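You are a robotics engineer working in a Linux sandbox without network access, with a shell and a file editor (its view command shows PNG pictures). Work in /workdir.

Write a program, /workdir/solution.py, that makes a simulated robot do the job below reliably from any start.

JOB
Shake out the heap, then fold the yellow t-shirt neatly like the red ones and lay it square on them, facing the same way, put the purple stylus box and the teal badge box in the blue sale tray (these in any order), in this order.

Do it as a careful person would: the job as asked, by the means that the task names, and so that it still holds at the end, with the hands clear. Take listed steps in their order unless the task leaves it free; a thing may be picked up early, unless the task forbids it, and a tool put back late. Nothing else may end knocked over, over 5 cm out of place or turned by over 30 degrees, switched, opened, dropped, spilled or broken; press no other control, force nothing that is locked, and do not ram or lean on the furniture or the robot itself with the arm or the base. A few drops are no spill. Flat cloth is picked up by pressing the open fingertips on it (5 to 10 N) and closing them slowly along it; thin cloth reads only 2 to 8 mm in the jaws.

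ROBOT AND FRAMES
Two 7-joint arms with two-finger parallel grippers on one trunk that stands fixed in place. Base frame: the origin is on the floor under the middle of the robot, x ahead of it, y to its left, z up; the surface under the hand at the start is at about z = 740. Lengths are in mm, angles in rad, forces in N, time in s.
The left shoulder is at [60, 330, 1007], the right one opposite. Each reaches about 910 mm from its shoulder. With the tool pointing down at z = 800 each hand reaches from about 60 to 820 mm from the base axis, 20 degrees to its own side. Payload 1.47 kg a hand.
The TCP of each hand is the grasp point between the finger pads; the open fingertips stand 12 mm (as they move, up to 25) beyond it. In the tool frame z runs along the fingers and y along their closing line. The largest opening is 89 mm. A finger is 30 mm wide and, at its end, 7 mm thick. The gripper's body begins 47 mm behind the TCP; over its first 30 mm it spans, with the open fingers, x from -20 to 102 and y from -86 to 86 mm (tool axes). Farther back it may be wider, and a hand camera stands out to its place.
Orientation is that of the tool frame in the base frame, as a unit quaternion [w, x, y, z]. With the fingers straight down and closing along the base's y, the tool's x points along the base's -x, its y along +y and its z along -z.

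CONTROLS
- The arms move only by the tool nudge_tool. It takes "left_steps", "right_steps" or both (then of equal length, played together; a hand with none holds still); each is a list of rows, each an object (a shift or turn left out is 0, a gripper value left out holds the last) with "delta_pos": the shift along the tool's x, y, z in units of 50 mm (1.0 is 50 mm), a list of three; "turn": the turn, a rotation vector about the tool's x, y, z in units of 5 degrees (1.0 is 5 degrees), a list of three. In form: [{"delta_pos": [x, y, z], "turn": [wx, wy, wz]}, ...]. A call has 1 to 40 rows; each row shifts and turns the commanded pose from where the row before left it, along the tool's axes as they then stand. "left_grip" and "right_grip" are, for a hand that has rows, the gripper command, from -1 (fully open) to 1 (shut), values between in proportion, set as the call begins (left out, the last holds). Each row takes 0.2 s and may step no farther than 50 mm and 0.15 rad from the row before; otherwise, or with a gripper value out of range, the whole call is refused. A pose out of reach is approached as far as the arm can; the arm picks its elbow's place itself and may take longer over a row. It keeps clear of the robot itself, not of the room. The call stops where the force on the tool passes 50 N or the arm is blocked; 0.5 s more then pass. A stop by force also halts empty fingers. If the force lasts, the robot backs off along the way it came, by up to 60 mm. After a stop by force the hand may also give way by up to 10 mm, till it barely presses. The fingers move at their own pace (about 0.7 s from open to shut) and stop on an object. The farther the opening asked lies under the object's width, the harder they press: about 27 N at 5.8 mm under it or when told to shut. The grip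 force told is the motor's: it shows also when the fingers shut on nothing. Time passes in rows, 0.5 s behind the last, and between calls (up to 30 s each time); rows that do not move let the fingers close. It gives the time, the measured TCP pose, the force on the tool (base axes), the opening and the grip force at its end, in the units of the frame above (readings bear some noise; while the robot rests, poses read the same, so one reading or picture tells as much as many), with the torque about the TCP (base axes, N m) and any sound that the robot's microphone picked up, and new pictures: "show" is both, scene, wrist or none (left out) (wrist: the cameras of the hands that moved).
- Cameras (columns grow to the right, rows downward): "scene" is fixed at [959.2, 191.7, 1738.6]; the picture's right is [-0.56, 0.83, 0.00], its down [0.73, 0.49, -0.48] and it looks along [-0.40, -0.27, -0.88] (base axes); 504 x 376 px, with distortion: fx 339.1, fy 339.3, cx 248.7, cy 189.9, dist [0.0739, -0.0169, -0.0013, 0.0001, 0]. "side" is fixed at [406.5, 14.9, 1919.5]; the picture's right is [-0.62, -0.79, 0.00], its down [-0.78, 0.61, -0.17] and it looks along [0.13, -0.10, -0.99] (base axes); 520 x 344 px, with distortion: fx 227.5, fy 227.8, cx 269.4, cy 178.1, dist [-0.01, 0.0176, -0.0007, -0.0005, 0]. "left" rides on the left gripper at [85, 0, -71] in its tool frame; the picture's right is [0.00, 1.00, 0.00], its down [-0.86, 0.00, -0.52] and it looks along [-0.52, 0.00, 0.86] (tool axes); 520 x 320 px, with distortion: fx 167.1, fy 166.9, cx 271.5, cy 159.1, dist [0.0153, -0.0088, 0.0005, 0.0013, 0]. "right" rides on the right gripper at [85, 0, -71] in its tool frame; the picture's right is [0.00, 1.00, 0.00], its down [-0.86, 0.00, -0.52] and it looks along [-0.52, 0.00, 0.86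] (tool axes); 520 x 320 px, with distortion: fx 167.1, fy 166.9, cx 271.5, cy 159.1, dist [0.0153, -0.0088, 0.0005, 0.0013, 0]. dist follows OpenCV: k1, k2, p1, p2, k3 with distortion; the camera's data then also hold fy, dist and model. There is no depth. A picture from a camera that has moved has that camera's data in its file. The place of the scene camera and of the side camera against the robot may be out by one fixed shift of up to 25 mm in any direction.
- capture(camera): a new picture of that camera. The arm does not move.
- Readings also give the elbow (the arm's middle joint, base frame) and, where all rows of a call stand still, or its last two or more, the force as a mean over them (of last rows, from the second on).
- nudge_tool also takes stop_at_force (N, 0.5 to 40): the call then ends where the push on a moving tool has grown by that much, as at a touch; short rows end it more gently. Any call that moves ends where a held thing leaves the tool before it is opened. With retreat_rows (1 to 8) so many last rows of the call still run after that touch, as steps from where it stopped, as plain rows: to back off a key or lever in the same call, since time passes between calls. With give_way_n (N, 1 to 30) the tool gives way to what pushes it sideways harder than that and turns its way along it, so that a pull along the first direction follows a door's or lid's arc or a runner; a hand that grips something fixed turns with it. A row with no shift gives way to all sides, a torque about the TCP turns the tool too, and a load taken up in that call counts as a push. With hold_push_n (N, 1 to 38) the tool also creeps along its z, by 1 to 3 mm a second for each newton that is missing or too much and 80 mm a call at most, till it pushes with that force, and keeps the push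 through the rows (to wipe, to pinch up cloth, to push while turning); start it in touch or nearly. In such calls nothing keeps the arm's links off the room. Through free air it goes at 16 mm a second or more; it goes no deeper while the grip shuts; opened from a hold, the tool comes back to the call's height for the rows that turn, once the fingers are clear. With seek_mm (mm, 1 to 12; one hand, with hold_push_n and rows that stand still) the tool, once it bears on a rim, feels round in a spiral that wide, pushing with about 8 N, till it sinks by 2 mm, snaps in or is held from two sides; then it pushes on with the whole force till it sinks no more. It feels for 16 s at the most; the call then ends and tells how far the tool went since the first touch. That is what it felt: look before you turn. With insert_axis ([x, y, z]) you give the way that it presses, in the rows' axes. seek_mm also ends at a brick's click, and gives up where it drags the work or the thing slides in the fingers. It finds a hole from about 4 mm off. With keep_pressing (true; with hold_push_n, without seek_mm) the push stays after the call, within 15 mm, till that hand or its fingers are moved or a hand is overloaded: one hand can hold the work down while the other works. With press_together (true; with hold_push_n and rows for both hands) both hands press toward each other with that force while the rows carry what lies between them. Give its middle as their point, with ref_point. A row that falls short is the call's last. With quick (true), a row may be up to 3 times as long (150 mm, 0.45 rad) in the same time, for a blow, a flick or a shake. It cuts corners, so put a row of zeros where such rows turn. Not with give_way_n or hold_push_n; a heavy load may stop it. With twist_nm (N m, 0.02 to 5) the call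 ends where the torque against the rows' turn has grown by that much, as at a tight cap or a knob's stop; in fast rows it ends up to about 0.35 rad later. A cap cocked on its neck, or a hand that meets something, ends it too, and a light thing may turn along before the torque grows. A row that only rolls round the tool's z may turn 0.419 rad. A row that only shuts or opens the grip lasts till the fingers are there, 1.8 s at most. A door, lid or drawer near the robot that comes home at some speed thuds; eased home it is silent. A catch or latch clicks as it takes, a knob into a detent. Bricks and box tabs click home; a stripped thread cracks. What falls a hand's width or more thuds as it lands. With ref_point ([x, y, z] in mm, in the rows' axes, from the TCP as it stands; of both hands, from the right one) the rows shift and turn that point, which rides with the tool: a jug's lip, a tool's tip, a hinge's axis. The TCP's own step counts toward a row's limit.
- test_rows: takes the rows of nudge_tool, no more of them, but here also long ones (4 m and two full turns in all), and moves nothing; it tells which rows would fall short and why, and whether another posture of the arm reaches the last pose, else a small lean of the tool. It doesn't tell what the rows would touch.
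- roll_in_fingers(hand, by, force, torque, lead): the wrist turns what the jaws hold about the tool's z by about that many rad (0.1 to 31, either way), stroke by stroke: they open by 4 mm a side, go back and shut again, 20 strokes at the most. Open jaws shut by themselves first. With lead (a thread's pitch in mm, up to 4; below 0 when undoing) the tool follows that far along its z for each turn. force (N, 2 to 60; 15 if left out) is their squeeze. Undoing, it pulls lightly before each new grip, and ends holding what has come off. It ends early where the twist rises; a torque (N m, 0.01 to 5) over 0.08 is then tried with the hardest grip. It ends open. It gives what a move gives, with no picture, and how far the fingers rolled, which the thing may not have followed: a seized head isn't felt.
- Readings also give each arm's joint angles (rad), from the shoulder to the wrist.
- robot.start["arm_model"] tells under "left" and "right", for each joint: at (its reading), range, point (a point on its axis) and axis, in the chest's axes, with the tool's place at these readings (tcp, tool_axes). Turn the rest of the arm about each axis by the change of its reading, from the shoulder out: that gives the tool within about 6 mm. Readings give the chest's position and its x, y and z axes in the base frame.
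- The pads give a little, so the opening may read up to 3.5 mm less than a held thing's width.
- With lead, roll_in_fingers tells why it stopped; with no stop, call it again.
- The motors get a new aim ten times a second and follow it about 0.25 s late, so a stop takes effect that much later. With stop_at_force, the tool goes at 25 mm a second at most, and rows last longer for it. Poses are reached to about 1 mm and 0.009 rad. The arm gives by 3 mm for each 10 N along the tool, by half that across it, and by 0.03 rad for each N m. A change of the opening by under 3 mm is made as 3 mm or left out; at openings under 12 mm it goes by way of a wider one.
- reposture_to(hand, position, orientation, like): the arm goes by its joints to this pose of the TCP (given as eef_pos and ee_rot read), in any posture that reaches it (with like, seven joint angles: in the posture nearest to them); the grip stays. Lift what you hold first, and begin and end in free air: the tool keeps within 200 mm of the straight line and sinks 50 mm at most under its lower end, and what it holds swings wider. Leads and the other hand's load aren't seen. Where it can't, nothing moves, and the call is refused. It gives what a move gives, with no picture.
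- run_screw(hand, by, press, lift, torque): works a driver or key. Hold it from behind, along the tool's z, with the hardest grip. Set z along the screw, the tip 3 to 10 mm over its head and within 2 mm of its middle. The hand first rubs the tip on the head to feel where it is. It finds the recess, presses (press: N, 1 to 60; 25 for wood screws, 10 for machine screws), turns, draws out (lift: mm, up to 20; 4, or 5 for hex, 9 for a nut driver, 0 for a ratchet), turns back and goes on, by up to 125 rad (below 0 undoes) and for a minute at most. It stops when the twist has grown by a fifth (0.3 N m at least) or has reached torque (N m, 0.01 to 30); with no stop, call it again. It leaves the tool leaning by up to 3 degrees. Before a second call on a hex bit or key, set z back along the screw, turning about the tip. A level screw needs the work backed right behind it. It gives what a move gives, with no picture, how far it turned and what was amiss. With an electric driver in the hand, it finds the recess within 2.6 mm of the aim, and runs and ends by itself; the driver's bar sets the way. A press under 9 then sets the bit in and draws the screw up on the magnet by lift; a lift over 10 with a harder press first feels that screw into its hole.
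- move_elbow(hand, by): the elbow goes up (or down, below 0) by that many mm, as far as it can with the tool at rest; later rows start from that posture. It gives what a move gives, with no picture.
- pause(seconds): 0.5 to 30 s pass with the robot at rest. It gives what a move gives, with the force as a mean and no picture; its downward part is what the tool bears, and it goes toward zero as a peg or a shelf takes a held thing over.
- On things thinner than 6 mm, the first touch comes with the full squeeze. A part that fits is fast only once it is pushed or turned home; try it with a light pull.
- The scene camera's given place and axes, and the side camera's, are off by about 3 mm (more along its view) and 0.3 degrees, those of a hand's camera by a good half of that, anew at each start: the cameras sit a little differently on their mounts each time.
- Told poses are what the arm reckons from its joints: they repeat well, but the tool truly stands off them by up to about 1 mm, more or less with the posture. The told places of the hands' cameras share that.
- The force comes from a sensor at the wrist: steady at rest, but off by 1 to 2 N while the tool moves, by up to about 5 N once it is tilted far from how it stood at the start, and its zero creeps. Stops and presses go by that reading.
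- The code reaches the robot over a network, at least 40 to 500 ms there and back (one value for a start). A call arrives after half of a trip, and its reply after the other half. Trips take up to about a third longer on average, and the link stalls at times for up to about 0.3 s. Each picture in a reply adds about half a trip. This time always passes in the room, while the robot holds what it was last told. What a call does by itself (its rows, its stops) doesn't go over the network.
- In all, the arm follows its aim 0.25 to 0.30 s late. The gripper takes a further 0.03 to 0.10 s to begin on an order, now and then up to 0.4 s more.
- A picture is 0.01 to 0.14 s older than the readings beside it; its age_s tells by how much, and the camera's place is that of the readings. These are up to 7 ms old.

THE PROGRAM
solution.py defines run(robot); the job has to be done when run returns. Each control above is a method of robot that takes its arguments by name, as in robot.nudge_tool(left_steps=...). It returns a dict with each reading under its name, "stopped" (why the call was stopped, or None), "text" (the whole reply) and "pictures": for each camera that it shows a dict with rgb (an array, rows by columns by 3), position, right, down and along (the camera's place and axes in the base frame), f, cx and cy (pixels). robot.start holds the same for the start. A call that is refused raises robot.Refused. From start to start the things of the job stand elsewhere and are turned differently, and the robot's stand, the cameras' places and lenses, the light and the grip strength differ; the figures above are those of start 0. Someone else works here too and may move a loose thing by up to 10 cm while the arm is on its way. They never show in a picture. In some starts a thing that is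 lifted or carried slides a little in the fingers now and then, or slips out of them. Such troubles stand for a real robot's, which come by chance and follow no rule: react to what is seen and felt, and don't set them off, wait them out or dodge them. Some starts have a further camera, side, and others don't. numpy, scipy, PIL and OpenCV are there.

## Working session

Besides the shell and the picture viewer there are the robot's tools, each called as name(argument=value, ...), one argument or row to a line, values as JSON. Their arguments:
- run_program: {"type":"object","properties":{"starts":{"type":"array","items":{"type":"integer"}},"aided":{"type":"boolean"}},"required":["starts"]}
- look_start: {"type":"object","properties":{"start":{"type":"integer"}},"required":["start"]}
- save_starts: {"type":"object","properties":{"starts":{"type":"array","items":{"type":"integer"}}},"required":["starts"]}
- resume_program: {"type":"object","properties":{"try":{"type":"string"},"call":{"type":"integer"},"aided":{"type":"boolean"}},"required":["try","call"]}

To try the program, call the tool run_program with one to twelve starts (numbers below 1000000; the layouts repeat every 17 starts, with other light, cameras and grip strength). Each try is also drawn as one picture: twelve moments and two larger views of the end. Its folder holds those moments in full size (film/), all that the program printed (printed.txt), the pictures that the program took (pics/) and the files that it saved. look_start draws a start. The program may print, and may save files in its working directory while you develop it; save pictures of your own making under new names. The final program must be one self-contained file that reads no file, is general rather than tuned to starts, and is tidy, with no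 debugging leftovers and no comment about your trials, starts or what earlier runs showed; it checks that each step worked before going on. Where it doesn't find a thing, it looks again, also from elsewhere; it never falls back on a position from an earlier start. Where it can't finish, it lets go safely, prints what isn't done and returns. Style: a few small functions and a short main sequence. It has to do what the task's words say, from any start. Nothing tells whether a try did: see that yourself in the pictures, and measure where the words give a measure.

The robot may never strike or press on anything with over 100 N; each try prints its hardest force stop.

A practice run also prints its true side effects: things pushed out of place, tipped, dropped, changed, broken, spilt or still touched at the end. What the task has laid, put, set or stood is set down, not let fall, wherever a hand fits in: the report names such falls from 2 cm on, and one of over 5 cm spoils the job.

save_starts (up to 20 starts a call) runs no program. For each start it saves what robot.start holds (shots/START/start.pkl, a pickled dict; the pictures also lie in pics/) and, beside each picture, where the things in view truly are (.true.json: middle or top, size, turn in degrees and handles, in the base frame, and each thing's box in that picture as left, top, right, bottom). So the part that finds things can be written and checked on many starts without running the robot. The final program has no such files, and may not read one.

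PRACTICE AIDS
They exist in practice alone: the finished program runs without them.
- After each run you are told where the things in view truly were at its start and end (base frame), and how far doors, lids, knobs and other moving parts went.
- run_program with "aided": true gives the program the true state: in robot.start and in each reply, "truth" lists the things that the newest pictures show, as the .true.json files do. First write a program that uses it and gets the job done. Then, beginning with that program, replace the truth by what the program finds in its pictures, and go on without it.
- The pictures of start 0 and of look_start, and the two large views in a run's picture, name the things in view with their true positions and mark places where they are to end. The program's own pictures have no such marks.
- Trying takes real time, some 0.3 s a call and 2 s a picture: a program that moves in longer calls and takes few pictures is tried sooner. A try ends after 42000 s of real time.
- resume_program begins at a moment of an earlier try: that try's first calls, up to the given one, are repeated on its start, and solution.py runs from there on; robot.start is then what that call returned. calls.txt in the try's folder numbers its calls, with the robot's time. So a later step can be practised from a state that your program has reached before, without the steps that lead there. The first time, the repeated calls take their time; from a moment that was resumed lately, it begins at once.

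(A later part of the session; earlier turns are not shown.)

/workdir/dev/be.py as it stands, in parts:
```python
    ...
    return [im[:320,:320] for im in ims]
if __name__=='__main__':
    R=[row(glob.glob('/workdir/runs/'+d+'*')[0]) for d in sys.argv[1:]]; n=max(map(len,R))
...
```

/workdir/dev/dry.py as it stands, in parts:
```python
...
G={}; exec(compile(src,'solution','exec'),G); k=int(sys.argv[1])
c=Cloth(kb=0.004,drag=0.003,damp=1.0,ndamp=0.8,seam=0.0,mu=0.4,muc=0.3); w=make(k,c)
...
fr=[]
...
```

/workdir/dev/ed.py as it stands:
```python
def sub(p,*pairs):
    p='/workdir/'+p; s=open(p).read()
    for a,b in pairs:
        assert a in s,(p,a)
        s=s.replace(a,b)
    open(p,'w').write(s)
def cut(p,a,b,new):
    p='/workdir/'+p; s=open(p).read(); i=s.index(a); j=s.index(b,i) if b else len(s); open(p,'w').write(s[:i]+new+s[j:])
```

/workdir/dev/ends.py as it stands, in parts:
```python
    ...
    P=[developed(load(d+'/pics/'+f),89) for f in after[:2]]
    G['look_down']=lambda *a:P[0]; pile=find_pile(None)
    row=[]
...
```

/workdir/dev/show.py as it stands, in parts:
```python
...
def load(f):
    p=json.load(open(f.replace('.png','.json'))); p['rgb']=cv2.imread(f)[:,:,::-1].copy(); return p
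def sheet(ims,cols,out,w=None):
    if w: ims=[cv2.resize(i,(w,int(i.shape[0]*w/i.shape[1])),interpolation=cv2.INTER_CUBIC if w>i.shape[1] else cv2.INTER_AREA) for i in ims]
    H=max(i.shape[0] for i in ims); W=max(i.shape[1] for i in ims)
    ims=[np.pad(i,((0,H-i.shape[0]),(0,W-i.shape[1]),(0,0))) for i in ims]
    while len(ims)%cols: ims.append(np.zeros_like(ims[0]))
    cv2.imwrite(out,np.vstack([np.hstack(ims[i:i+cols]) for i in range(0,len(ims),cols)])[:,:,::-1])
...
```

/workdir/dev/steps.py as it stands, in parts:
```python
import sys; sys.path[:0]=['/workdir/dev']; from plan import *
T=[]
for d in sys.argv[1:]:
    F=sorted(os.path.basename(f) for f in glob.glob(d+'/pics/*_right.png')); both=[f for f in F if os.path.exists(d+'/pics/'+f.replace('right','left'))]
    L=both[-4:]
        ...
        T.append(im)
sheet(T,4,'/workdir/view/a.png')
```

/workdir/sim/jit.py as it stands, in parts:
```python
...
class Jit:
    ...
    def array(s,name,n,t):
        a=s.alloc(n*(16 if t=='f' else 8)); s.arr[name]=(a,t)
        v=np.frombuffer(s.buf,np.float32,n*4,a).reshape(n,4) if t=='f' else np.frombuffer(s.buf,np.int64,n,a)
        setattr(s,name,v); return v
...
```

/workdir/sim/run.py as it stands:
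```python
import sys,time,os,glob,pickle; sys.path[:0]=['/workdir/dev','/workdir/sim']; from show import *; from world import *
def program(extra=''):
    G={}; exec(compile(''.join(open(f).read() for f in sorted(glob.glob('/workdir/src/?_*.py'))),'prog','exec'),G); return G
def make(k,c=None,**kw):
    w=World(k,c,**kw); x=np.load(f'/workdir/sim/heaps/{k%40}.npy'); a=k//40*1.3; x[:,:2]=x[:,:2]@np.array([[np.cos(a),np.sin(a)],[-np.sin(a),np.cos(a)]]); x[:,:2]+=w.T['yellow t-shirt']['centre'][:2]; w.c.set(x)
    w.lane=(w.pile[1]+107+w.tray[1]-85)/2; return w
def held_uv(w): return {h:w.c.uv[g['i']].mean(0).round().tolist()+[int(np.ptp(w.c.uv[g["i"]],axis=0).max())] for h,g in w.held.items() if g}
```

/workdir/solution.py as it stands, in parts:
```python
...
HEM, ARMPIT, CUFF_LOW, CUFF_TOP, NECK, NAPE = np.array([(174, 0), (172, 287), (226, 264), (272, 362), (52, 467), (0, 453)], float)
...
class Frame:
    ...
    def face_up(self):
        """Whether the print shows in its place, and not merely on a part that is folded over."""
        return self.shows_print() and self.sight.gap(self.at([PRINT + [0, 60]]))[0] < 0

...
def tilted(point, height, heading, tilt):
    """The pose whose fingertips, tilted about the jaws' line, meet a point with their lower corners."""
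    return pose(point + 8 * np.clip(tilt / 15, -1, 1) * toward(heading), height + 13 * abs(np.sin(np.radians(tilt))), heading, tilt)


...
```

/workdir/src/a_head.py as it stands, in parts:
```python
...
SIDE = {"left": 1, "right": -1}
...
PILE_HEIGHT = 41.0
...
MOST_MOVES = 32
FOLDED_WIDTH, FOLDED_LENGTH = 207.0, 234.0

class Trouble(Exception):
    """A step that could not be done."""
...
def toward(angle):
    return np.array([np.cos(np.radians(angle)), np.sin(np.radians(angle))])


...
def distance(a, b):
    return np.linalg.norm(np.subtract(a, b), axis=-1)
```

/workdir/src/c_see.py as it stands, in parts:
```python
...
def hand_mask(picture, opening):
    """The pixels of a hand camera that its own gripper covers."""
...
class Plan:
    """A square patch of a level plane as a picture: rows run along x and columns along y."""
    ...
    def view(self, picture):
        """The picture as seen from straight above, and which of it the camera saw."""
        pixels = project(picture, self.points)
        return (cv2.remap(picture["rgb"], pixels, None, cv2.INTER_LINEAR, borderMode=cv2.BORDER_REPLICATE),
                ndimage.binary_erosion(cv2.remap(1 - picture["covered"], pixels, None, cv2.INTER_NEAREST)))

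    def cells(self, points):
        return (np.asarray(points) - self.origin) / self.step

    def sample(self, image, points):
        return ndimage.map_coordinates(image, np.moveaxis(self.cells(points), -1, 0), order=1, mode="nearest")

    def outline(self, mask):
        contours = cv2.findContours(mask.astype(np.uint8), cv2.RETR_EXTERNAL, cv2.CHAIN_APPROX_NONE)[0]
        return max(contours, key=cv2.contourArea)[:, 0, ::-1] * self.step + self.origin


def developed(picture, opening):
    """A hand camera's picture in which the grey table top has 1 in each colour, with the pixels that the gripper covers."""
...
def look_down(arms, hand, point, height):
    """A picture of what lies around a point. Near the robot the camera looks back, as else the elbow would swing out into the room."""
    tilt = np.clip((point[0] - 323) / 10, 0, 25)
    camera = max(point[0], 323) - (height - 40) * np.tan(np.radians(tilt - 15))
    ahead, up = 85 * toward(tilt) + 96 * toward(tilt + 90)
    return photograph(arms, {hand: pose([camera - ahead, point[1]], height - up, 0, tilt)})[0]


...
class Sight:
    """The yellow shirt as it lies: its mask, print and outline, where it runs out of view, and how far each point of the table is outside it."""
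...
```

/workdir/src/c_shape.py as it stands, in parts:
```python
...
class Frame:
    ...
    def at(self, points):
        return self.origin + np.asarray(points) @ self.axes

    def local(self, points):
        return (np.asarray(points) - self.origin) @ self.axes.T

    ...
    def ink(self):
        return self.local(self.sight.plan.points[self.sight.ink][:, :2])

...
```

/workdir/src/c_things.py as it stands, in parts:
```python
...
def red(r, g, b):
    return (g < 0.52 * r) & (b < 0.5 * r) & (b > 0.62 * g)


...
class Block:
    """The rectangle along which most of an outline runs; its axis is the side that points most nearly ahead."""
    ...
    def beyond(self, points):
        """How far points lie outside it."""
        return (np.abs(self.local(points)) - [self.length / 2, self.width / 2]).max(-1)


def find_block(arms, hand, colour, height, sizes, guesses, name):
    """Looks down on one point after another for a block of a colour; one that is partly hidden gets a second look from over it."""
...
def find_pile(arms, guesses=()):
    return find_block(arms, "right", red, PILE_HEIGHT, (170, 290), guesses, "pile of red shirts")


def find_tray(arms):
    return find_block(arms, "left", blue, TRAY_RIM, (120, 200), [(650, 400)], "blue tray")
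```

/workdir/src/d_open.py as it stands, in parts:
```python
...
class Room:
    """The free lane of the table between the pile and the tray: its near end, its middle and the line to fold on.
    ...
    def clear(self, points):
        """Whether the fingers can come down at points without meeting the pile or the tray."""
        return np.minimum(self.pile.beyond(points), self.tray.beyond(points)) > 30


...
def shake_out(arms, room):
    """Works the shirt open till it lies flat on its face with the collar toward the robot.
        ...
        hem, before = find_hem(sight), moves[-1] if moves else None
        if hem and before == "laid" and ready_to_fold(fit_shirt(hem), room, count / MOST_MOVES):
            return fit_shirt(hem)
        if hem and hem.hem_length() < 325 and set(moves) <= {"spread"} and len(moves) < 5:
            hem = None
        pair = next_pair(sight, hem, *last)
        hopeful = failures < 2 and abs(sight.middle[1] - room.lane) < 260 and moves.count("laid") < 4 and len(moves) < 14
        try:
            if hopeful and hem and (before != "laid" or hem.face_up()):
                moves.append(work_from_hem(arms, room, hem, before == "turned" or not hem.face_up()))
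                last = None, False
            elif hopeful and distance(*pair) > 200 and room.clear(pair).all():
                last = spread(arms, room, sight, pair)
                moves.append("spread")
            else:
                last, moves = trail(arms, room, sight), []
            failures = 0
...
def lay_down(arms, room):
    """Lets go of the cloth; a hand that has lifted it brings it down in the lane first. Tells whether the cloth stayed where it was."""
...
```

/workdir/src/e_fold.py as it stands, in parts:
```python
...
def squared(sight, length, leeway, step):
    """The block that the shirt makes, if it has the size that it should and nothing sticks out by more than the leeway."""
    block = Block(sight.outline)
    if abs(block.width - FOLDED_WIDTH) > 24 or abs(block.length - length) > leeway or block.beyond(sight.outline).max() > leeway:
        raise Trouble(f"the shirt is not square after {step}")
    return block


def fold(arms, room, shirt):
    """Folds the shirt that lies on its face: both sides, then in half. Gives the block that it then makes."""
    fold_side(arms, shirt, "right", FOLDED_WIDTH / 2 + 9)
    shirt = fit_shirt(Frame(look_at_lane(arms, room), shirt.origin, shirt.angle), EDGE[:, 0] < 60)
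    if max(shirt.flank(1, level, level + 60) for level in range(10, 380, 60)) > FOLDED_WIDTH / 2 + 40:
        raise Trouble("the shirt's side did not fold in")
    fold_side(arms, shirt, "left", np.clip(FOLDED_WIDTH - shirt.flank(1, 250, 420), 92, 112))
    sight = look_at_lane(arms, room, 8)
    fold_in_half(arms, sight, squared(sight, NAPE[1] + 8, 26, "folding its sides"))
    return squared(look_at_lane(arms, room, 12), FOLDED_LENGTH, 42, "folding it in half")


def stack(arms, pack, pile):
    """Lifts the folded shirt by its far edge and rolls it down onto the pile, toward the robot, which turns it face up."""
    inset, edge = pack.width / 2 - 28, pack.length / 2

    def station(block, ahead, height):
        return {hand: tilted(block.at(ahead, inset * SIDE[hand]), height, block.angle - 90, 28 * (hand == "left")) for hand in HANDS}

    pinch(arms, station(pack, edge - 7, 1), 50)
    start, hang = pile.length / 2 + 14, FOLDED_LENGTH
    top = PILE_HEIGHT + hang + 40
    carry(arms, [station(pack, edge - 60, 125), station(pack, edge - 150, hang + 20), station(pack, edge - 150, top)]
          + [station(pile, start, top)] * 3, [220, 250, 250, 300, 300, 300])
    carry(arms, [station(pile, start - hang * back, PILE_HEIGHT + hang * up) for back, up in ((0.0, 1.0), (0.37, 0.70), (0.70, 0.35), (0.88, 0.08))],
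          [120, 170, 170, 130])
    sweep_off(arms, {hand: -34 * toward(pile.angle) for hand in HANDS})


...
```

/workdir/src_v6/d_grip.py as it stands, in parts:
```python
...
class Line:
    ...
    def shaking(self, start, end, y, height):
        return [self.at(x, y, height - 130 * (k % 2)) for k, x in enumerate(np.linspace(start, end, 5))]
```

View /tmp/s1.png

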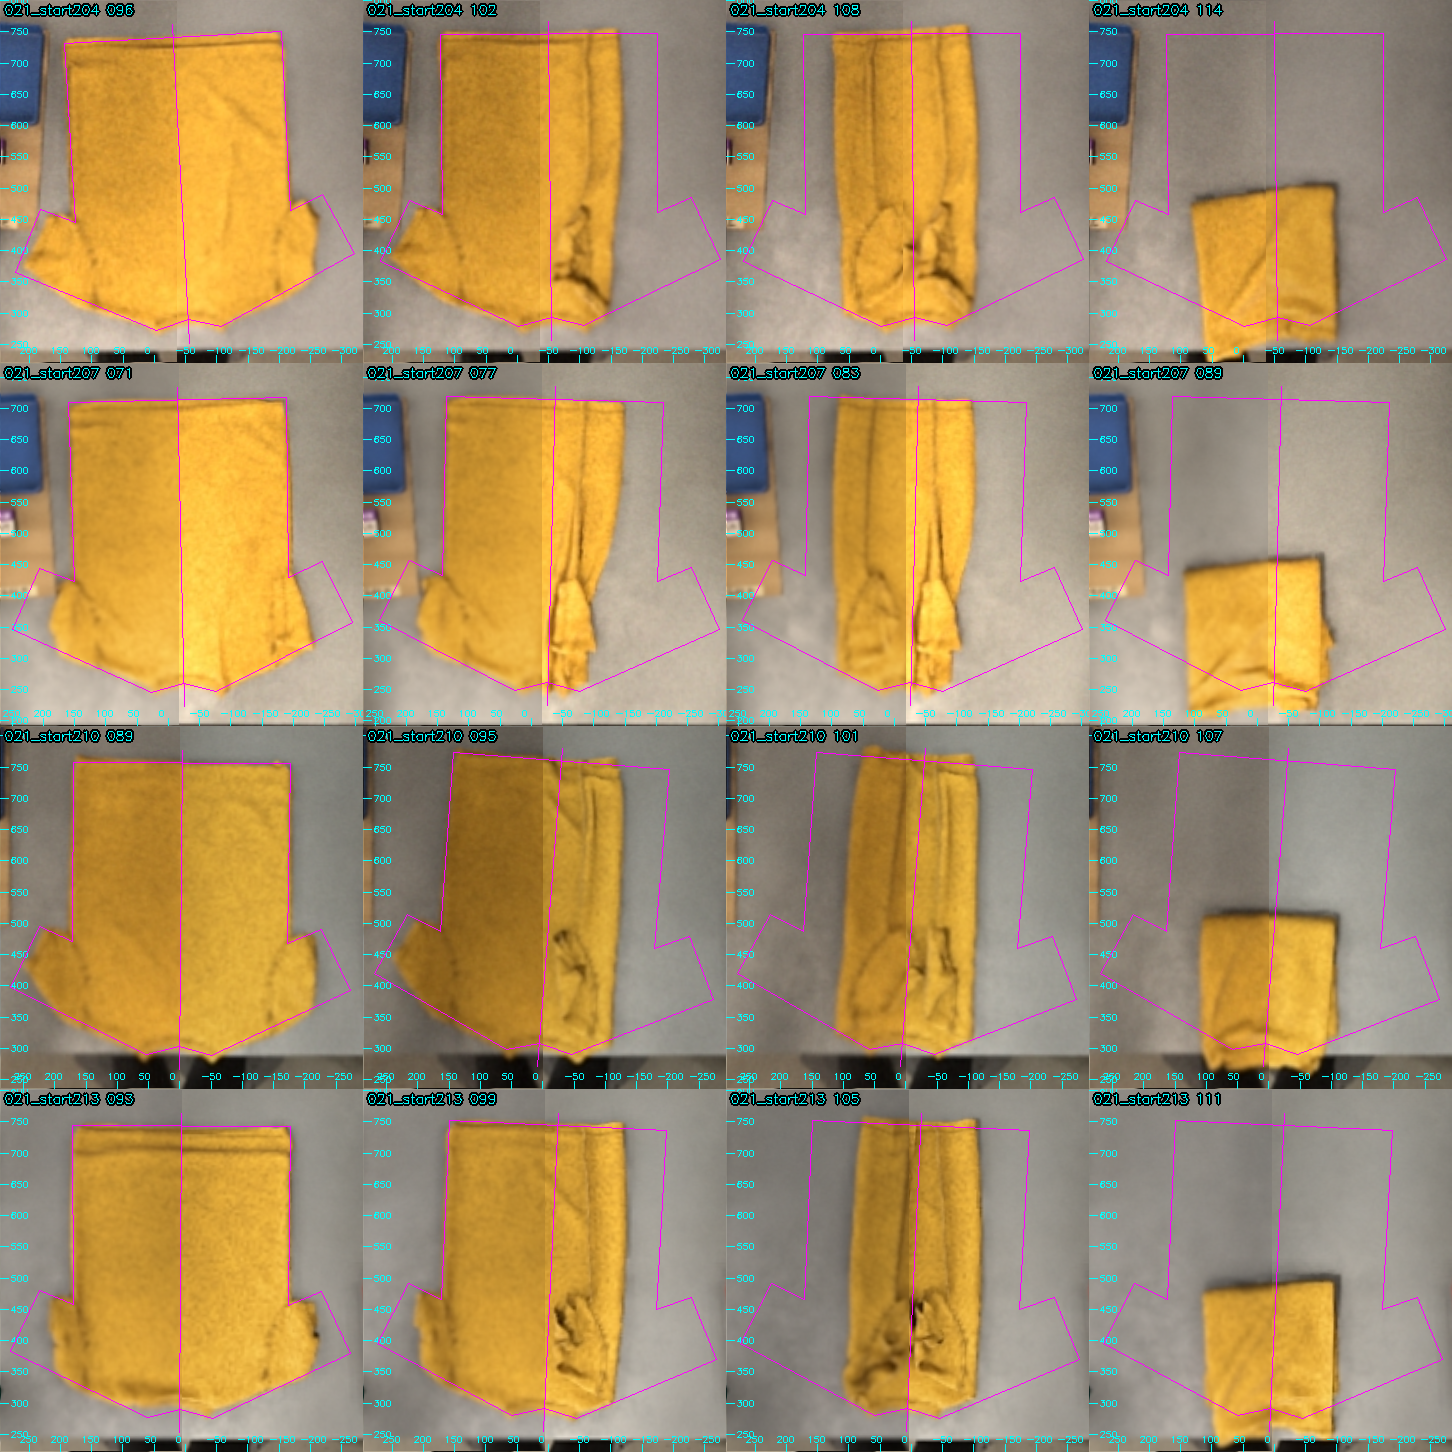

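```bash
cd /workdir; cat > dev/collar.py <<'E'
import sys; sys.path[:0]=['/workdir/dev']; from plan import *
def stacks(d):
    F=sorted(glob.glob(d+'/pics/*_right.png')); R=[f for f in F if not os.path.exists(f.replace('_right','_left'))]
    out=[];last=None
    for f in R:
        p=developed(load(f),89)
        G['look_down']=lambda *a:p
        try:
            pile=find_block(None,'right',red,41,(170,290),[(0,0)],'x') ; last=pile; continue
        except Trouble: pass
        if last is None: continue
        try:
            s=Sight([p],last.middle,600,63); b=Block(s.outline)
        except Trouble: continue
        if distance(b.middle,last.middle)<50 and s.ink.sum()>400: out.append((f,last,s,b,p)); last=None
    return out
def collar(s,b):
    rgb=s.views[0][0]; L=np.log(rgb[...,0]+rgb[...,1]); ridge=np.clip(cv2.GaussianBlur(L,(0,0),2.5)-cv2.GaussianBlur(L,(0,0),0.5),-0.04,0.04)
    t=np.radians(np.linspace(-72,72,40)); best=(-9,)
    for a in np.arange(-22,23,2.):
        for l in np.arange(-50,51,2.):
            pts=b.at((b.length/2+a-58*np.cos(t))[:,None],(l+62*np.sin(t))[:,None])
            best=max(best,(s.plan.sample(ridge,pts).mean(),a,l,pts.tolist()))
    return best
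if __name__=='__main__':
  T=[]
  for d in sys.argv[1:]:
    for f,pile,s,b,p in stacks(d):
        sc,a,l,pts=collar(s,b); ink=b.local(s.plan.points[s.ink][:,:2].mean(0))
        print(f[5:],'size',round(b.length),round(b.width),'out',round(b.beyond(s.outline).max()),'mid',pile.local(b.middle).round(),'collar',l,a,round(sc,3),'print',ink.round())
        pl=Plan(pile.middle,300,63,1.25); im=np.clip(pl.view(p)[0]*140,0,255).astype(np.uint8).copy()
        for q in pl.cells(np.array(pts))[::3]: cv2.circle(im,(int(q[1]),int(q[0])),1,(0,0,255),-1)
        T.append(lab(np.ascontiguousarray(im[::-1,::-1]),d[5:]+' %d'%l))
  sheet(T,6,'/workdir/view/a.png')
E
ls runs | cut -c1-3 | uniq -c | tr '\n' ' '; python3 dev/collar.py runs/01[4-7]* runs/02[01]*
```

```text
      1 002       3 003       2 004       1 005       1 006       1 007       4 008       1 009       2 010       1 011       1 012       1 013       4 014       6 015       6 016      12 017      12 019       6 020       6 021 020_start35/pics/123_right.png size 227 202 out 15 mid [ 7. -4.] collar 10.0 -20.0 0.024 print [-45.  10.]
020_start37/pics/100_right.png size 228 208 out 13 mid [-3. -4.] collar 0.0 -10.0 0.028 print [-32.   9.]
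020_start38/pics/120_right.png size 229 206 out 14 mid [ 1. -3.] collar 0.0 -12.0 0.025 print [-36.   5.]
020_start46/pics/067_right.png size 221 222 out 18 mid [-0.  4.] collar -22.0 -12.0 0.023 print [-36.  -2.]
020_start50/pics/068_right.png size 228 212 out 13 mid [-3.  3.] collar -14.0 -12.0 0.013 print [-50.   7.]
021_start200/pics/107_right.png size 230 224 out 14 mid [-3. -4.] collar 16.0 0.0 0.033 print [-20.   9.]
021_start200/pics/194_right.png size 227 240 out 14 mid [3. 4.] collar -42.0 2.0 0.023 print [-18. -14.]
021_start200/pics/270_right.png size 223 216 out 9 mid [-2. -4.] collar -4.0 2.0 0.027 print [-23.  -1.]
021_start204/pics/123_right.png size 226 216 out 11 mid [ 5. -5.] collar -8.0 -4.0 0.027 print [-29.   0.]
021_start205/pics/068_right.png size 230 210 out 6 mid [-1. -6.] collar -16.0 2.0 0.026 print [-20.   1.]
021_start207/pics/099_right.png size 225 215 out 9 mid [ 3. -6.] collar -10.0 4.0 0.025 print [-19.  -7.]
021_start210/pics/117_right.png size 233 216 out 10 mid [-10.  -6.] collar -24.0 -2.0 0.031 print [-22.  -8.]
021_start213/pics/120_right.png size 226 210 out 6 mid [-9. -0.] collar 4.0 -2.0 0.016 print [-26.   5.]
```

View /workdir/view/a.png

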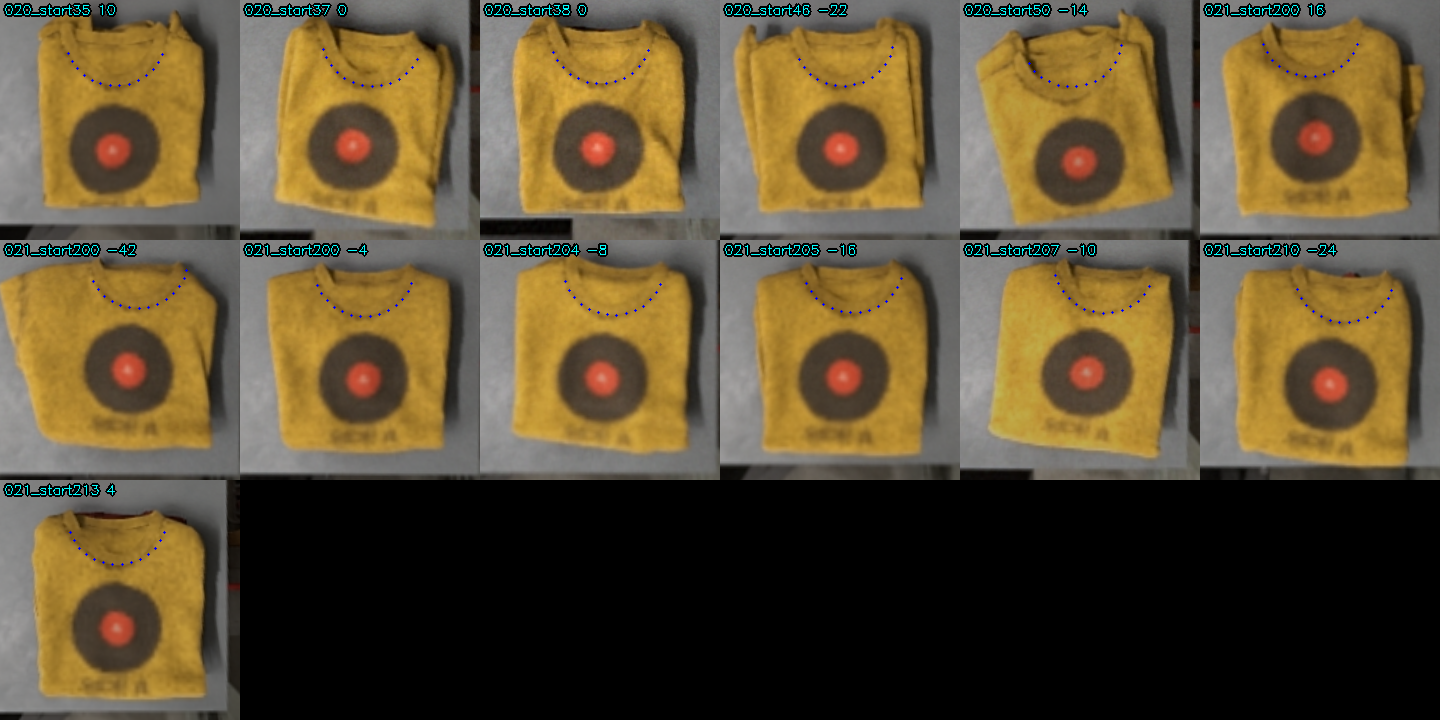

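```bash
cd /workdir; cat > dev/lanes2.py <<'E'
import sys; sys.path[:0]=['/workdir/dev']; from plan import *
T=[]
for d in sys.argv[1:]:
    F=sorted(os.path.basename(f) for f in glob.glob(d+'/pics/*_right.png'))
    for f in F[1:]:
        l=d+'/pics/'+f.replace('right','left')
        if os.path.exists(l):
            P=[load(q) for q in (l,d+'/pics/'+f)]; y=np.mean([p['position'][1] for p in P]); pl=Plan((P[0]['position'][0]-90,y),860,4,5.0); V=[]
            for p in P: p['covered']=hand_mask(p,89); V.append(pl.view(p))
            im=np.where((V[0][1]&((pl.y>y)|~V[1][1]))[...,None],V[0][0],V[1][0]); T.append(lab(np.ascontiguousarray(im[::-1,::-1]),d[-3:]+' '+f[:3]))
sheet(T,10,'/workdir/view/a.png')
E
python3 dev/lanes2.py runs/021_start20[457] runs/021_start21*
```

```text
(no output)
```

View /workdir/view/a.png

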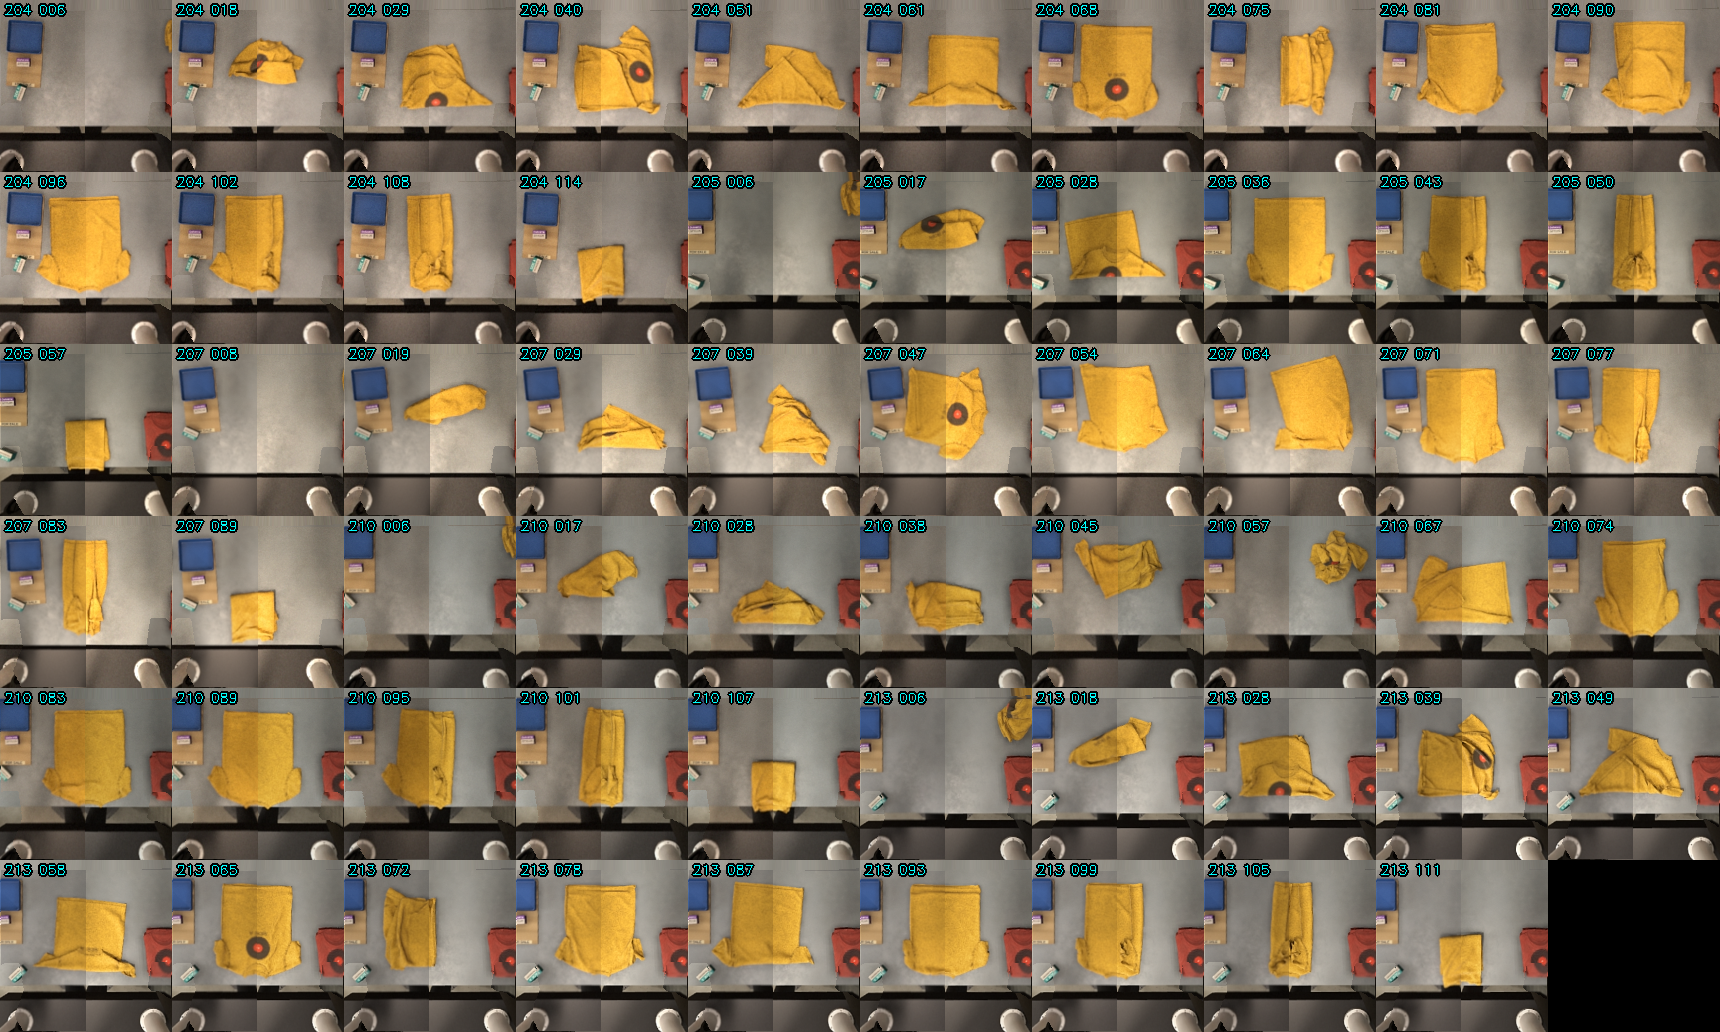

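```bash
cd /workdir; cp -r src src_v7; cp solution.py solution_v7.py.bak; mv solution_v7.py.bak dev/solution_v7.py; cat dev/ed.py; PYTHONPATH=dev python3 - <<'E'
from ed import *
sub('src/a_head.py',("FOLDED_WIDTH, FOLDED_LENGTH = 207.0, 234.0","FOLDED_WIDTH, FOLDED_LENGTH = 204.0, 234.0"))
sub('src/d_open.py',
('''        """Whether the fingers can come down at points without meeting the pile or the tray."""
        return np.minimum(self.pile.beyond(points), self.tray.beyond(points)) > 30
''','''        """Whether the fingers can come down at points without meeting the pile, the tray or the boxes that lie before it."""
        return (self.pile.beyond(points) > 30) & (np.asarray(points)[:, 1] < self.tray.middle[1] - 110)
'''),
('''            if hopeful and hem and (before != "laid" or hem.face_up()):''','''            if hopeful and hem and room.clear(hem.at([HEM, -HEM])).all() and (before != "laid" or hem.face_up()):'''))
sub('src/e_fold.py',
('FOLDED_WIDTH / 2 + 9)','FOLDED_WIDTH / 2 + 10)'),
('250, 420), 92, 112))','250, 420), 90, 110))'),
('''    def station(block, ahead, height):
        return {hand: tilted(block.at(ahead, inset * SIDE[hand]),''','''    def station(block, ahead, height, left=0):
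        return {hand: tilted(block.at(ahead, left + inset * SIDE[hand]),'''),
('start, hang = pile.length / 2 + 14, FOLDED_LENGTH','start, left, hang = pile.length / 2 + 17, 5, FOLDED_LENGTH'),
('[station(pile, start, top)] * 3','[station(pile, start, top, left)] * 3'),
('PILE_HEIGHT + hang * up) for','PILE_HEIGHT + hang * up, left) for'))
E
grep -n "def check_stack" -A40 src/e_fold.py
```

```text
def sub(p,*pairs):
    p='/workdir/'+p; s=open(p).read()
    for a,b in pairs:
        assert a in s,(p,a)
        s=s.replace(a,b)
    open(p,'w').write(s)
def cut(p,a,b,new):
    p='/workdir/'+p; s=open(p).read(); i=s.index(a); j=s.index(b,i) if b else len(s); open(p,'w').write(s[:i]+new+s[j:])
70:def check_stack(arms, room):
71-    """Looks whether the shirt is still square and face up, and its four edges are over those of the pile."""
72-    arms.move({"left": [arms.shifted("left", dz=60), room.aside("left")]})
73-    pile = room.pile
74-    sight = Sight([look_down(arms, "right", pile.middle, 440)], pile.middle, 600, PILE_HEIGHT + 22)
75-    pack = squared(sight, FOLDED_LENGTH, 15, "laying it on the pile")
76-    outline, (rgb, seen) = pile.local(sight.outline), sight.views[0]
77-    misses = np.array([outline.max(0), -outline.min(0)]) - [FOLDED_LENGTH / 2 + 4, FOLDED_WIDTH / 2 + 6]
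78-    bare = red(*np.moveaxis(rgb, -1, 0)) & seen & ~sight.mask & (pile.beyond(sight.plan.points[..., :2]) < 60)
79-    askew = np.abs(misses).max() > 18 or abs(pack.angle - pile.angle) > 7 or ndimage.binary_erosion(bare, iterations=5).any()
80-    if askew or sight.ink.sum() < 400:
81-        raise Trouble("the shirt does not lie square and face up on the pile")
82-
83-
84-def put_shirt_away(arms):
85-    """Shakes out, folds and stacks the shirt; if that does not come out neat, it starts again from the shaking."""
86-    room = Room(find_pile(arms), find_tray(arms))
87-    for tries_left in (3, 2, 1, 0):
88-        shirt = shake_out(arms, room)
89-        try:
90-            pack = fold(arms, room, shirt)
91-            room = Room(find_pile(arms, [room.pile.middle]), room.tray)
92-            stack(arms, pack, room.pile)
93-            return check_stack(arms, room)
94-        except Trouble:
95-            lay_down(arms, room)
96-            if not tries_left:
97-                raise
```

```bash
cd /workdir; PYTHONPATH=dev python3 - <<'E'
from ed import *
cut('src/e_fold.py','def check_stack',None,'''def collar_offset(sight, pack):
    """How far the dark seam of the neckline lies from the middle of the folded shirt."""
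    shade = np.log(sight.views[0][0].sum(-1))
    seam = np.clip(ndimage.gaussian_filter(shade, 2.5) - ndimage.gaussian_filter(shade, 0.5), -0.04, 0.04)
    depth, breadth = toward(np.linspace(-72, 72, 40))[..., None]

    def contrast(shift):
        arc = pack.at(pack.length / 2 + shift[0] - 58 * depth, shift[1] + 62 * breadth)
        return sight.plan.sample(seam, arc).mean() - abs(shift[1]) / 8000

    return abs(max(itertools.product(range(-22, 23, 2), range(-50, 51, 2)), key=contrast)[1])


def check_stack(arms, room, leeway):
    """Looks whether the shirt is square, face up with its collar in the middle, and has its four edges over those of the pile."""
    arms.move({"left": [arms.shifted("left", dz=60), room.aside("left")]})
    pile = room.pile
    sight = Sight([look_down(arms, "right", pile.middle, 440)], pile.middle, 600, PILE_HEIGHT + 22)
    pack = squared(sight, FOLDED_LENGTH, 15, "laying it on the pile")
    if sight.ink.sum() < 400 or collar_offset(sight, pack) > leeway + 6:
        raise Trouble("the shirt does not lie face up with its collar in the middle")
    outline, (rgb, seen) = pile.local(sight.outline), sight.views[0]
    misses = np.r_[outline.max(0) - 5, -outline.min(0) - 5, pack.width] - [*[FOLDED_LENGTH / 2, FOLDED_WIDTH / 2] * 2, FOLDED_WIDTH]
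    bare = red(*np.moveaxis(rgb, -1, 0)) & seen & ~sight.mask & (pile.beyond(sight.plan.points[..., :2]) < 60)
    if np.abs(misses).max() > leeway or abs(pack.angle - pile.angle) > 7 or ndimage.binary_erosion(bare, iterations=5).any():
        raise Trouble("the shirt does not lie square on the pile")


def put_shirt_away(arms):
    """Shakes out, folds and stacks the shirt; if that does not come out neat, it starts again from the shaking."""
    room = Room(find_pile(arms), find_tray(arms))
    for tries_left in (3, 2, 1, 0):
        shirt = shake_out(arms, room)
        try:
            pack = fold(arms, room, shirt)
            room = Room(find_pile(arms, [room.pile.middle]), room.tray)
            stack(arms, pack, room.pile)
            return check_stack(arms, room, 20 - 2 * tries_left)
        except Trouble:
            lay_down(arms, room)
            if not tries_left:
                raise


''')
E
cat > dev/collar2.py <<'E'
import sys; sys.path[:0]=['/workdir/dev']; from collar import *
import time
for d in sys.argv[1:]:
    for f,pile,s,b,p in stacks(d):
        G['look_down']=lambda *a:p
        class A:
            def move(s,*a): pass
            def shifted(s,*a,**k): pass
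        class R:
            def aside(s,h): pass
        r=R(); r.pile=pile; V=[]
        for lw in (14,16,18,20):
            try: check_stack(A(),r,lw); V.append('ok')
            except Trouble as e: V.append(str(e)[-12:])
        t=time.time(); c=collar_offset(s,b); o=pile.local(s.outline)
        print(f[5:-10],round(b.length),round(b.width),'out',round(b.beyond(s.outline).max()),'edges',o.max(0).round(),o.min(0).round(),'mid',pile.local(b.middle).round(),'ang',round(b.angle-pile.angle,1),'collar',c,V)
E
python3 dev/collar2.py runs/02[01]*
cat > /tmp/redc.py <<'E'
import sys; sys.path[:0]=['/workdir/dev']; from plan import *
out=[]
for d in sorted(glob.glob('runs/01[4-7]*')+glob.glob('runs/02*')):
    F=sorted(glob.glob(d+'/pics/*_right.png')); R=[f for f in F if not os.path.exists(f.replace('_right','_left'))][:1]
    for f in R:
        p=developed(load(f),89); G['look_down']=lambda *a:p
        try: pile=find_block(None,'right',red,41,(170,290),[(0,0)],'x')
        except Trouble: continue
        class S: pass
        s=S(); s.plan=Plan(pile.middle,600,41); s.views=[s.plan.view(p)]
        out.append(collar_offset(s,pile))
print(out)
E
python3 /tmp/redc.py
```

```text
020_start35/pics/123 227 202 out 15 edges [137.  99.] [-109. -109.] mid [ 7. -4.] ang -1.7 collar 10 [' on the pile', 'ok', 'ok', 'ok']
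020_start37/pics/100 228 208 out 13 edges [126. 101.] [-126. -116.] mid [-3. -4.] ang -2.1 collar 0 ['ok', 'ok', 'ok', 'ok']
020_start38/pics/120 229 206 out 14 edges [131. 104.] [-116. -111.] mid [ 1. -3.] ang -1.4 collar 0 ['ok', 'ok', 'ok', 'ok']
020_start46/pics/067 221 222 out 18 edges [123. 125.] [-114. -109.] mid [-0.  4.] ang 4.0 collar 22 [' on the pile', ' on the pile', ' on the pile', ' on the pile']
020_start50/pics/068 228 212 out 13 edges [124. 117.] [-118. -109.] mid [-3.  3.] ang 2.3 collar 14 ['ok', 'ok', 'ok', 'ok']
021_start200/pics/107 230 224 out 14 edges [122. 114.] [-124. -133.] mid [-3. -4.] ang -4.4 collar 16 [' on the pile', ' on the pile', ' on the pile', ' on the pile']
021_start200/pics/194 227 240 out 14 edges [126. 142.] [-117. -127.] mid [3. 4.] ang 2.9 collar 42 [' on the pile', ' on the pile', ' on the pile', ' on the pile']
021_start200/pics/270 223 216 out 9 edges [121. 109.] [-117. -120.] mid [-2. -4.] ang -2.6 collar 4 ['ok', 'ok', 'ok', 'ok']
021_start204/pics/123 226 216 out 11 edges [129. 105.] [-115. -117.] mid [ 5. -5.] ang -0.5 collar 8 ['ok', 'ok', 'ok', 'ok']
021_start205/pics/068 230 210 out 6 edges [120. 103.] [-120. -113.] mid [-1. -6.] ang 1.3 collar 16 ['ok', 'ok', 'ok', 'ok']
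021_start207/pics/099 225 215 out 9 edges [123. 108.] [-114. -117.] mid [ 3. -6.] ang -3.3 collar 10 ['ok', 'ok', 'ok', 'ok']
021_start210/pics/117 233 216 out 10 edges [117. 104.] [-138. -117.] mid [-10.  -6.] ang -1.7 collar 24 ['n the middle', 'n the middle', 'ok', 'ok']
021_start213/pics/120 226 210 out 6 edges [113. 105.] [-125. -111.] mid [-9. -0.] ang -3.2 collar 0 ['ok', 'ok', 'ok', 'ok']
[8, 10, 10, 8, 8, 8, 10, 10, 10]
```

```bash
cd /workdir; PYTHONPATH=dev python3 - <<'E'
from ed import *
sub('src/e_fold.py',
('''    misses = np.r_[outline.max(0) - 5, -outline.min(0) - 5, pack.width] - [*[FOLDED_LENGTH / 2, FOLDED_WIDTH / 2] * 2, FOLDED_WIDTH]
''','''    edges = np.array([outline.max(0), -outline.min(0)]) - [FOLDED_LENGTH / 2 + 5, FOLDED_WIDTH / 2 + 5]
    miss = max(np.abs(edges).max(), abs(pack.width - FOLDED_WIDTH))
'''),("if np.abs(misses).max() > leeway or","if miss > leeway or"))
E
cat > /tmp/rob.py <<'E'
import sys; sys.path[:0]=['/workdir/dev']; from collar import *
rng=np.random.default_rng(0)
for d in sorted(glob.glob('runs/021*')):
    for f,pile,s,b,p in stacks(d):
        out=[]
        for gain,blur,noise in ((1,0,0),(1.45,0,2),(0.65,0,4),(1,1.1,4),(1.4,1.0,5),(1,0,7)):
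            q=load(f); im=q['rgb'].astype(np.float32)*gain
            if blur: im=cv2.GaussianBlur(im,(0,0),blur)
            q['rgb']=np.clip(im+rng.normal(0,noise,im.shape),0,255).astype(np.uint8)
            s=Sight([developed(q,89)],pile.middle,600,63); b=Block(s.outline); out.append((collar_offset(s,b),round(b.width),round(b.beyond(s.outline).max()),int(s.ink.sum())))
        print(f[5:-10],out)
E
python3 /tmp/rob.py; cat dev/dry.py | head -40
```

```text
021_start200/pics/107 [(16, 224, 14, 2281), (16, 226, 15, 2274), (16, 226, 14, 1850), (16, 226, 13, 2199), (18, 227, 14, 2237), (16, 226, 16, 1718)]
021_start200/pics/194 [(42, 240, 14, 2205), (44, 242, 14, 2170), (42, 239, 17, 1913), (44, 239, 15, 2158), (44, 243, 14, 2124), (40, 239, 16, 1585)]
021_start200/pics/270 [(4, 216, 9, 2257), (8, 218, 10, 2218), (6, 218, 9, 1942), (6, 218, 10, 2182), (6, 218, 9, 2170), (6, 218, 9, 1763)]
021_start204/pics/123 [(8, 216, 11, 2199), (10, 214, 12, 2082), (8, 218, 10, 1865), (8, 218, 10, 2119), (10, 219, 11, 2077), (8, 218, 11, 1885)]
021_start205/pics/068 [(16, 210, 6, 2237), (16, 212, 6, 2195), (12, 211, 6, 1991), (14, 211, 6, 2157), (16, 211, 6, 2166), (16, 211, 7, 1680)]
021_start207/pics/099 [(10, 215, 9, 2183), (12, 213, 7, 1926), (10, 214, 8, 2058), (10, 215, 8, 2174), (12, 208, 9, 1918), (10, 214, 8, 2018)]
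021_start210/pics/117 [(24, 216, 10, 2397), (24, 217, 8, 2362), (24, 216, 11, 1932), (24, 217, 10, 2334), (24, 216, 8, 2325), (24, 217, 11, 1855)]
021_start213/pics/120 [(0, 210, 6, 2237), (0, 209, 7, 2191), (4, 210, 6, 2024), (2, 210, 6, 2172), (0, 211, 6, 2144), (0, 210, 6, 1774)]
import sys; sys.path[:0]=['/workdir/sim']
from run import *
os.makedirs('/tmp/dry',exist_ok=True); src=open('/workdir/solution.py').read(); os.chdir('/tmp/dry'); open('log.txt','w')
G={}; exec(compile(src,'solution','exec'),G); k=int(sys.argv[1])
c=Cloth(kb=0.004,drag=0.003,damp=1.0,ndamp=0.8,seam=0.0,mu=0.4,muc=0.3); w=make(k,c)
if len(sys.argv)>2: r=w.T['folded red t-shirt']['centre']; w.c.flat([r[0]+120,0],float(sys.argv[2]),int(sys.argv[3]))
o=w.reply
def reply(*a,**kw):
    r=o(*a,**kw); r['left_grasp_force']=0; 
    if not r['pictures']: r.pop('truth')
    return r
fr=[]
def ons(w):
    if int(round(w.t*50))%25==0 and os.environ.get("T0") and float(os.environ["T0"])<w.t<float(os.environ["T1"]): fr.append(lab(c.view(c=(400,-280),res=2.4,half=420),f"{w.t:.1f} zmin {c.x[:,2].min()-740:.0f} zmax {c.x[:,2].max()-740:.0f}"))
w.onstep=ons
w.reply=reply; G['run'](w); print(w.t,w.awake)
if fr: sheet(fr,6,"/workdir/view/a.png")
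```

```bash
cd /workdir; cat src/?_*.py > solution.py; python3 -m pyflakes solution.py 2>/dev/null; nproc; for k in 0 3 6 9; do (timeout 560 python3 dev/dry.py $k > /tmp/dry$k.txt 2>&1 &) ; done; sleep 540; tail -n 5 /tmp/dry[0369].txt
```

```text
2
==> /tmp/dry0.txt <==

==> /tmp/dry3.txt <==

==> /tmp/dry6.txt <==
!! call 51 right pulls [-1. 12.  1.]
Not done: shaking out, folding and stacking the yellow t-shirt (the yellow shirt is not in sight)
Not done: putting the purple stylus box in the tray (the purple stylus box is not in sight)
Not done: putting the teal badge box in the tray (the teal badge box is not in sight)
252.38000000003902 85.90000000000005

==> /tmp/dry9.txt <==
```

```bash
cd /workdir; sleep 25; pkill -f dry.py; cat > /tmp/dry2.py <<'E'
import re
s=open('/workdir/dev/dry.py').read()
s=s.replace("w.reply=reply; G['run'](w)","""w.reply=reply
def wrapf(n):
    f=G[n]
    def g(*a,**k):
        try: r=f(*a,**k); print(n,round(w.t),'ok',flush=True); return r
        except Exception as e: print(n,round(w.t),repr(e),flush=True); raise
        finally: fr.append(lab(c.view(c=(480,-120),res=4.5,half=520),f"{n} {w.t:.0f} z {c.x[:,2].min()-740:.0f}")); sheet(fr,7,f'/workdir/view/dry{k0}.png')
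    G[n]=g
k0=k
for n in 'trail spread lay_from_hem turn_hem fold_side fold_in_half stack check_stack lay_down'.split(): wrapf(n)
G['run'](w)""").replace('if fr: sheet(fr,6,"/workdir/view/a.png")','')
exec(s)
E
(timeout 1500 python3 /tmp/dry2.py 6 > /tmp/dry6.txt 2>&1 &); (timeout 1500 python3 /tmp/dry2.py 3 > /tmp/dry3.txt 2>&1 &); sleep 330; tail -n 30 /tmp/dry[36].txt
```

```text
==> /tmp/dry3.txt <==
trail 33 ok
spread 52 ok
spread 71 ok
lay_from_hem 89 ok
spread 107 ok
turn_hem 121 ok
lay_from_hem 139 ok
spread 160 ok
spread 179 ok
spread 198 ok
lay_from_hem 215 ok
spread 236 ok

==> /tmp/dry6.txt <==
!! call 11 right short 11 [ 640. -341. 1317.] [-0.   0.6 -0.   0.2  0.   1.9  0.8]
trail 33 ok
spread 52 ok
spread 72 ok
lay_from_hem 91 ok
fold_side 102 ok
fold_side 114 ok
fold_in_half 127 ok
!! call 51 left pulls [  1. -12.  -0.]
!! call 51 right pulls [-1. 12.  1.]
stack 147 ok
check_stack 152 Trouble('the yellow shirt is not in sight')
lay_down 164 ok
Not done: shaking out, folding and stacking the yellow t-shirt (the yellow shirt is not in sight)
Not done: putting the purple stylus box in the tray (the purple stylus box is not in sight)
Not done: putting the teal badge box in the tray (the teal badge box is not in sight)
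252.38000000003902 85.90000000000005
```

View /workdir/view/dry6.png

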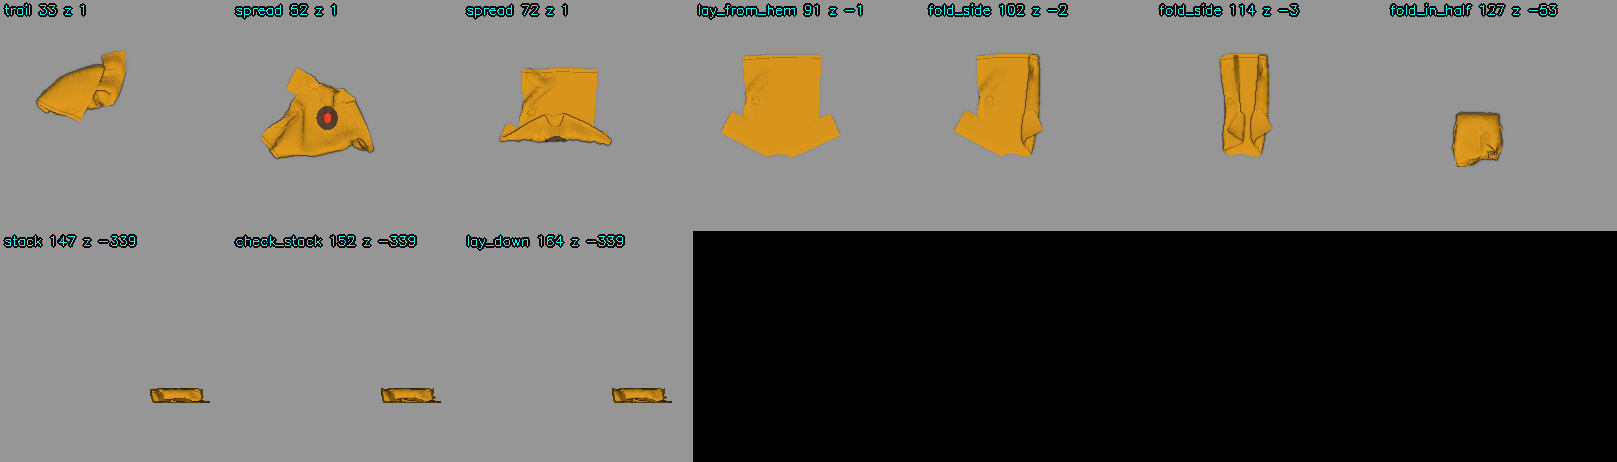

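```bash
sleep 120; cat /tmp/dry3.txt
```

```text
trail 33 ok
spread 52 ok
spread 71 ok
lay_from_hem 89 ok
spread 107 ok
turn_hem 121 ok
lay_from_hem 139 ok
spread 160 ok
spread 179 ok
spread 198 ok
lay_from_hem 215 ok
spread 236 ok
lay_from_hem 253 ok
trail 271 ok
spread 290 ok
spread 309 ok
spread 328 ok
lay_from_hem 346 ok
```

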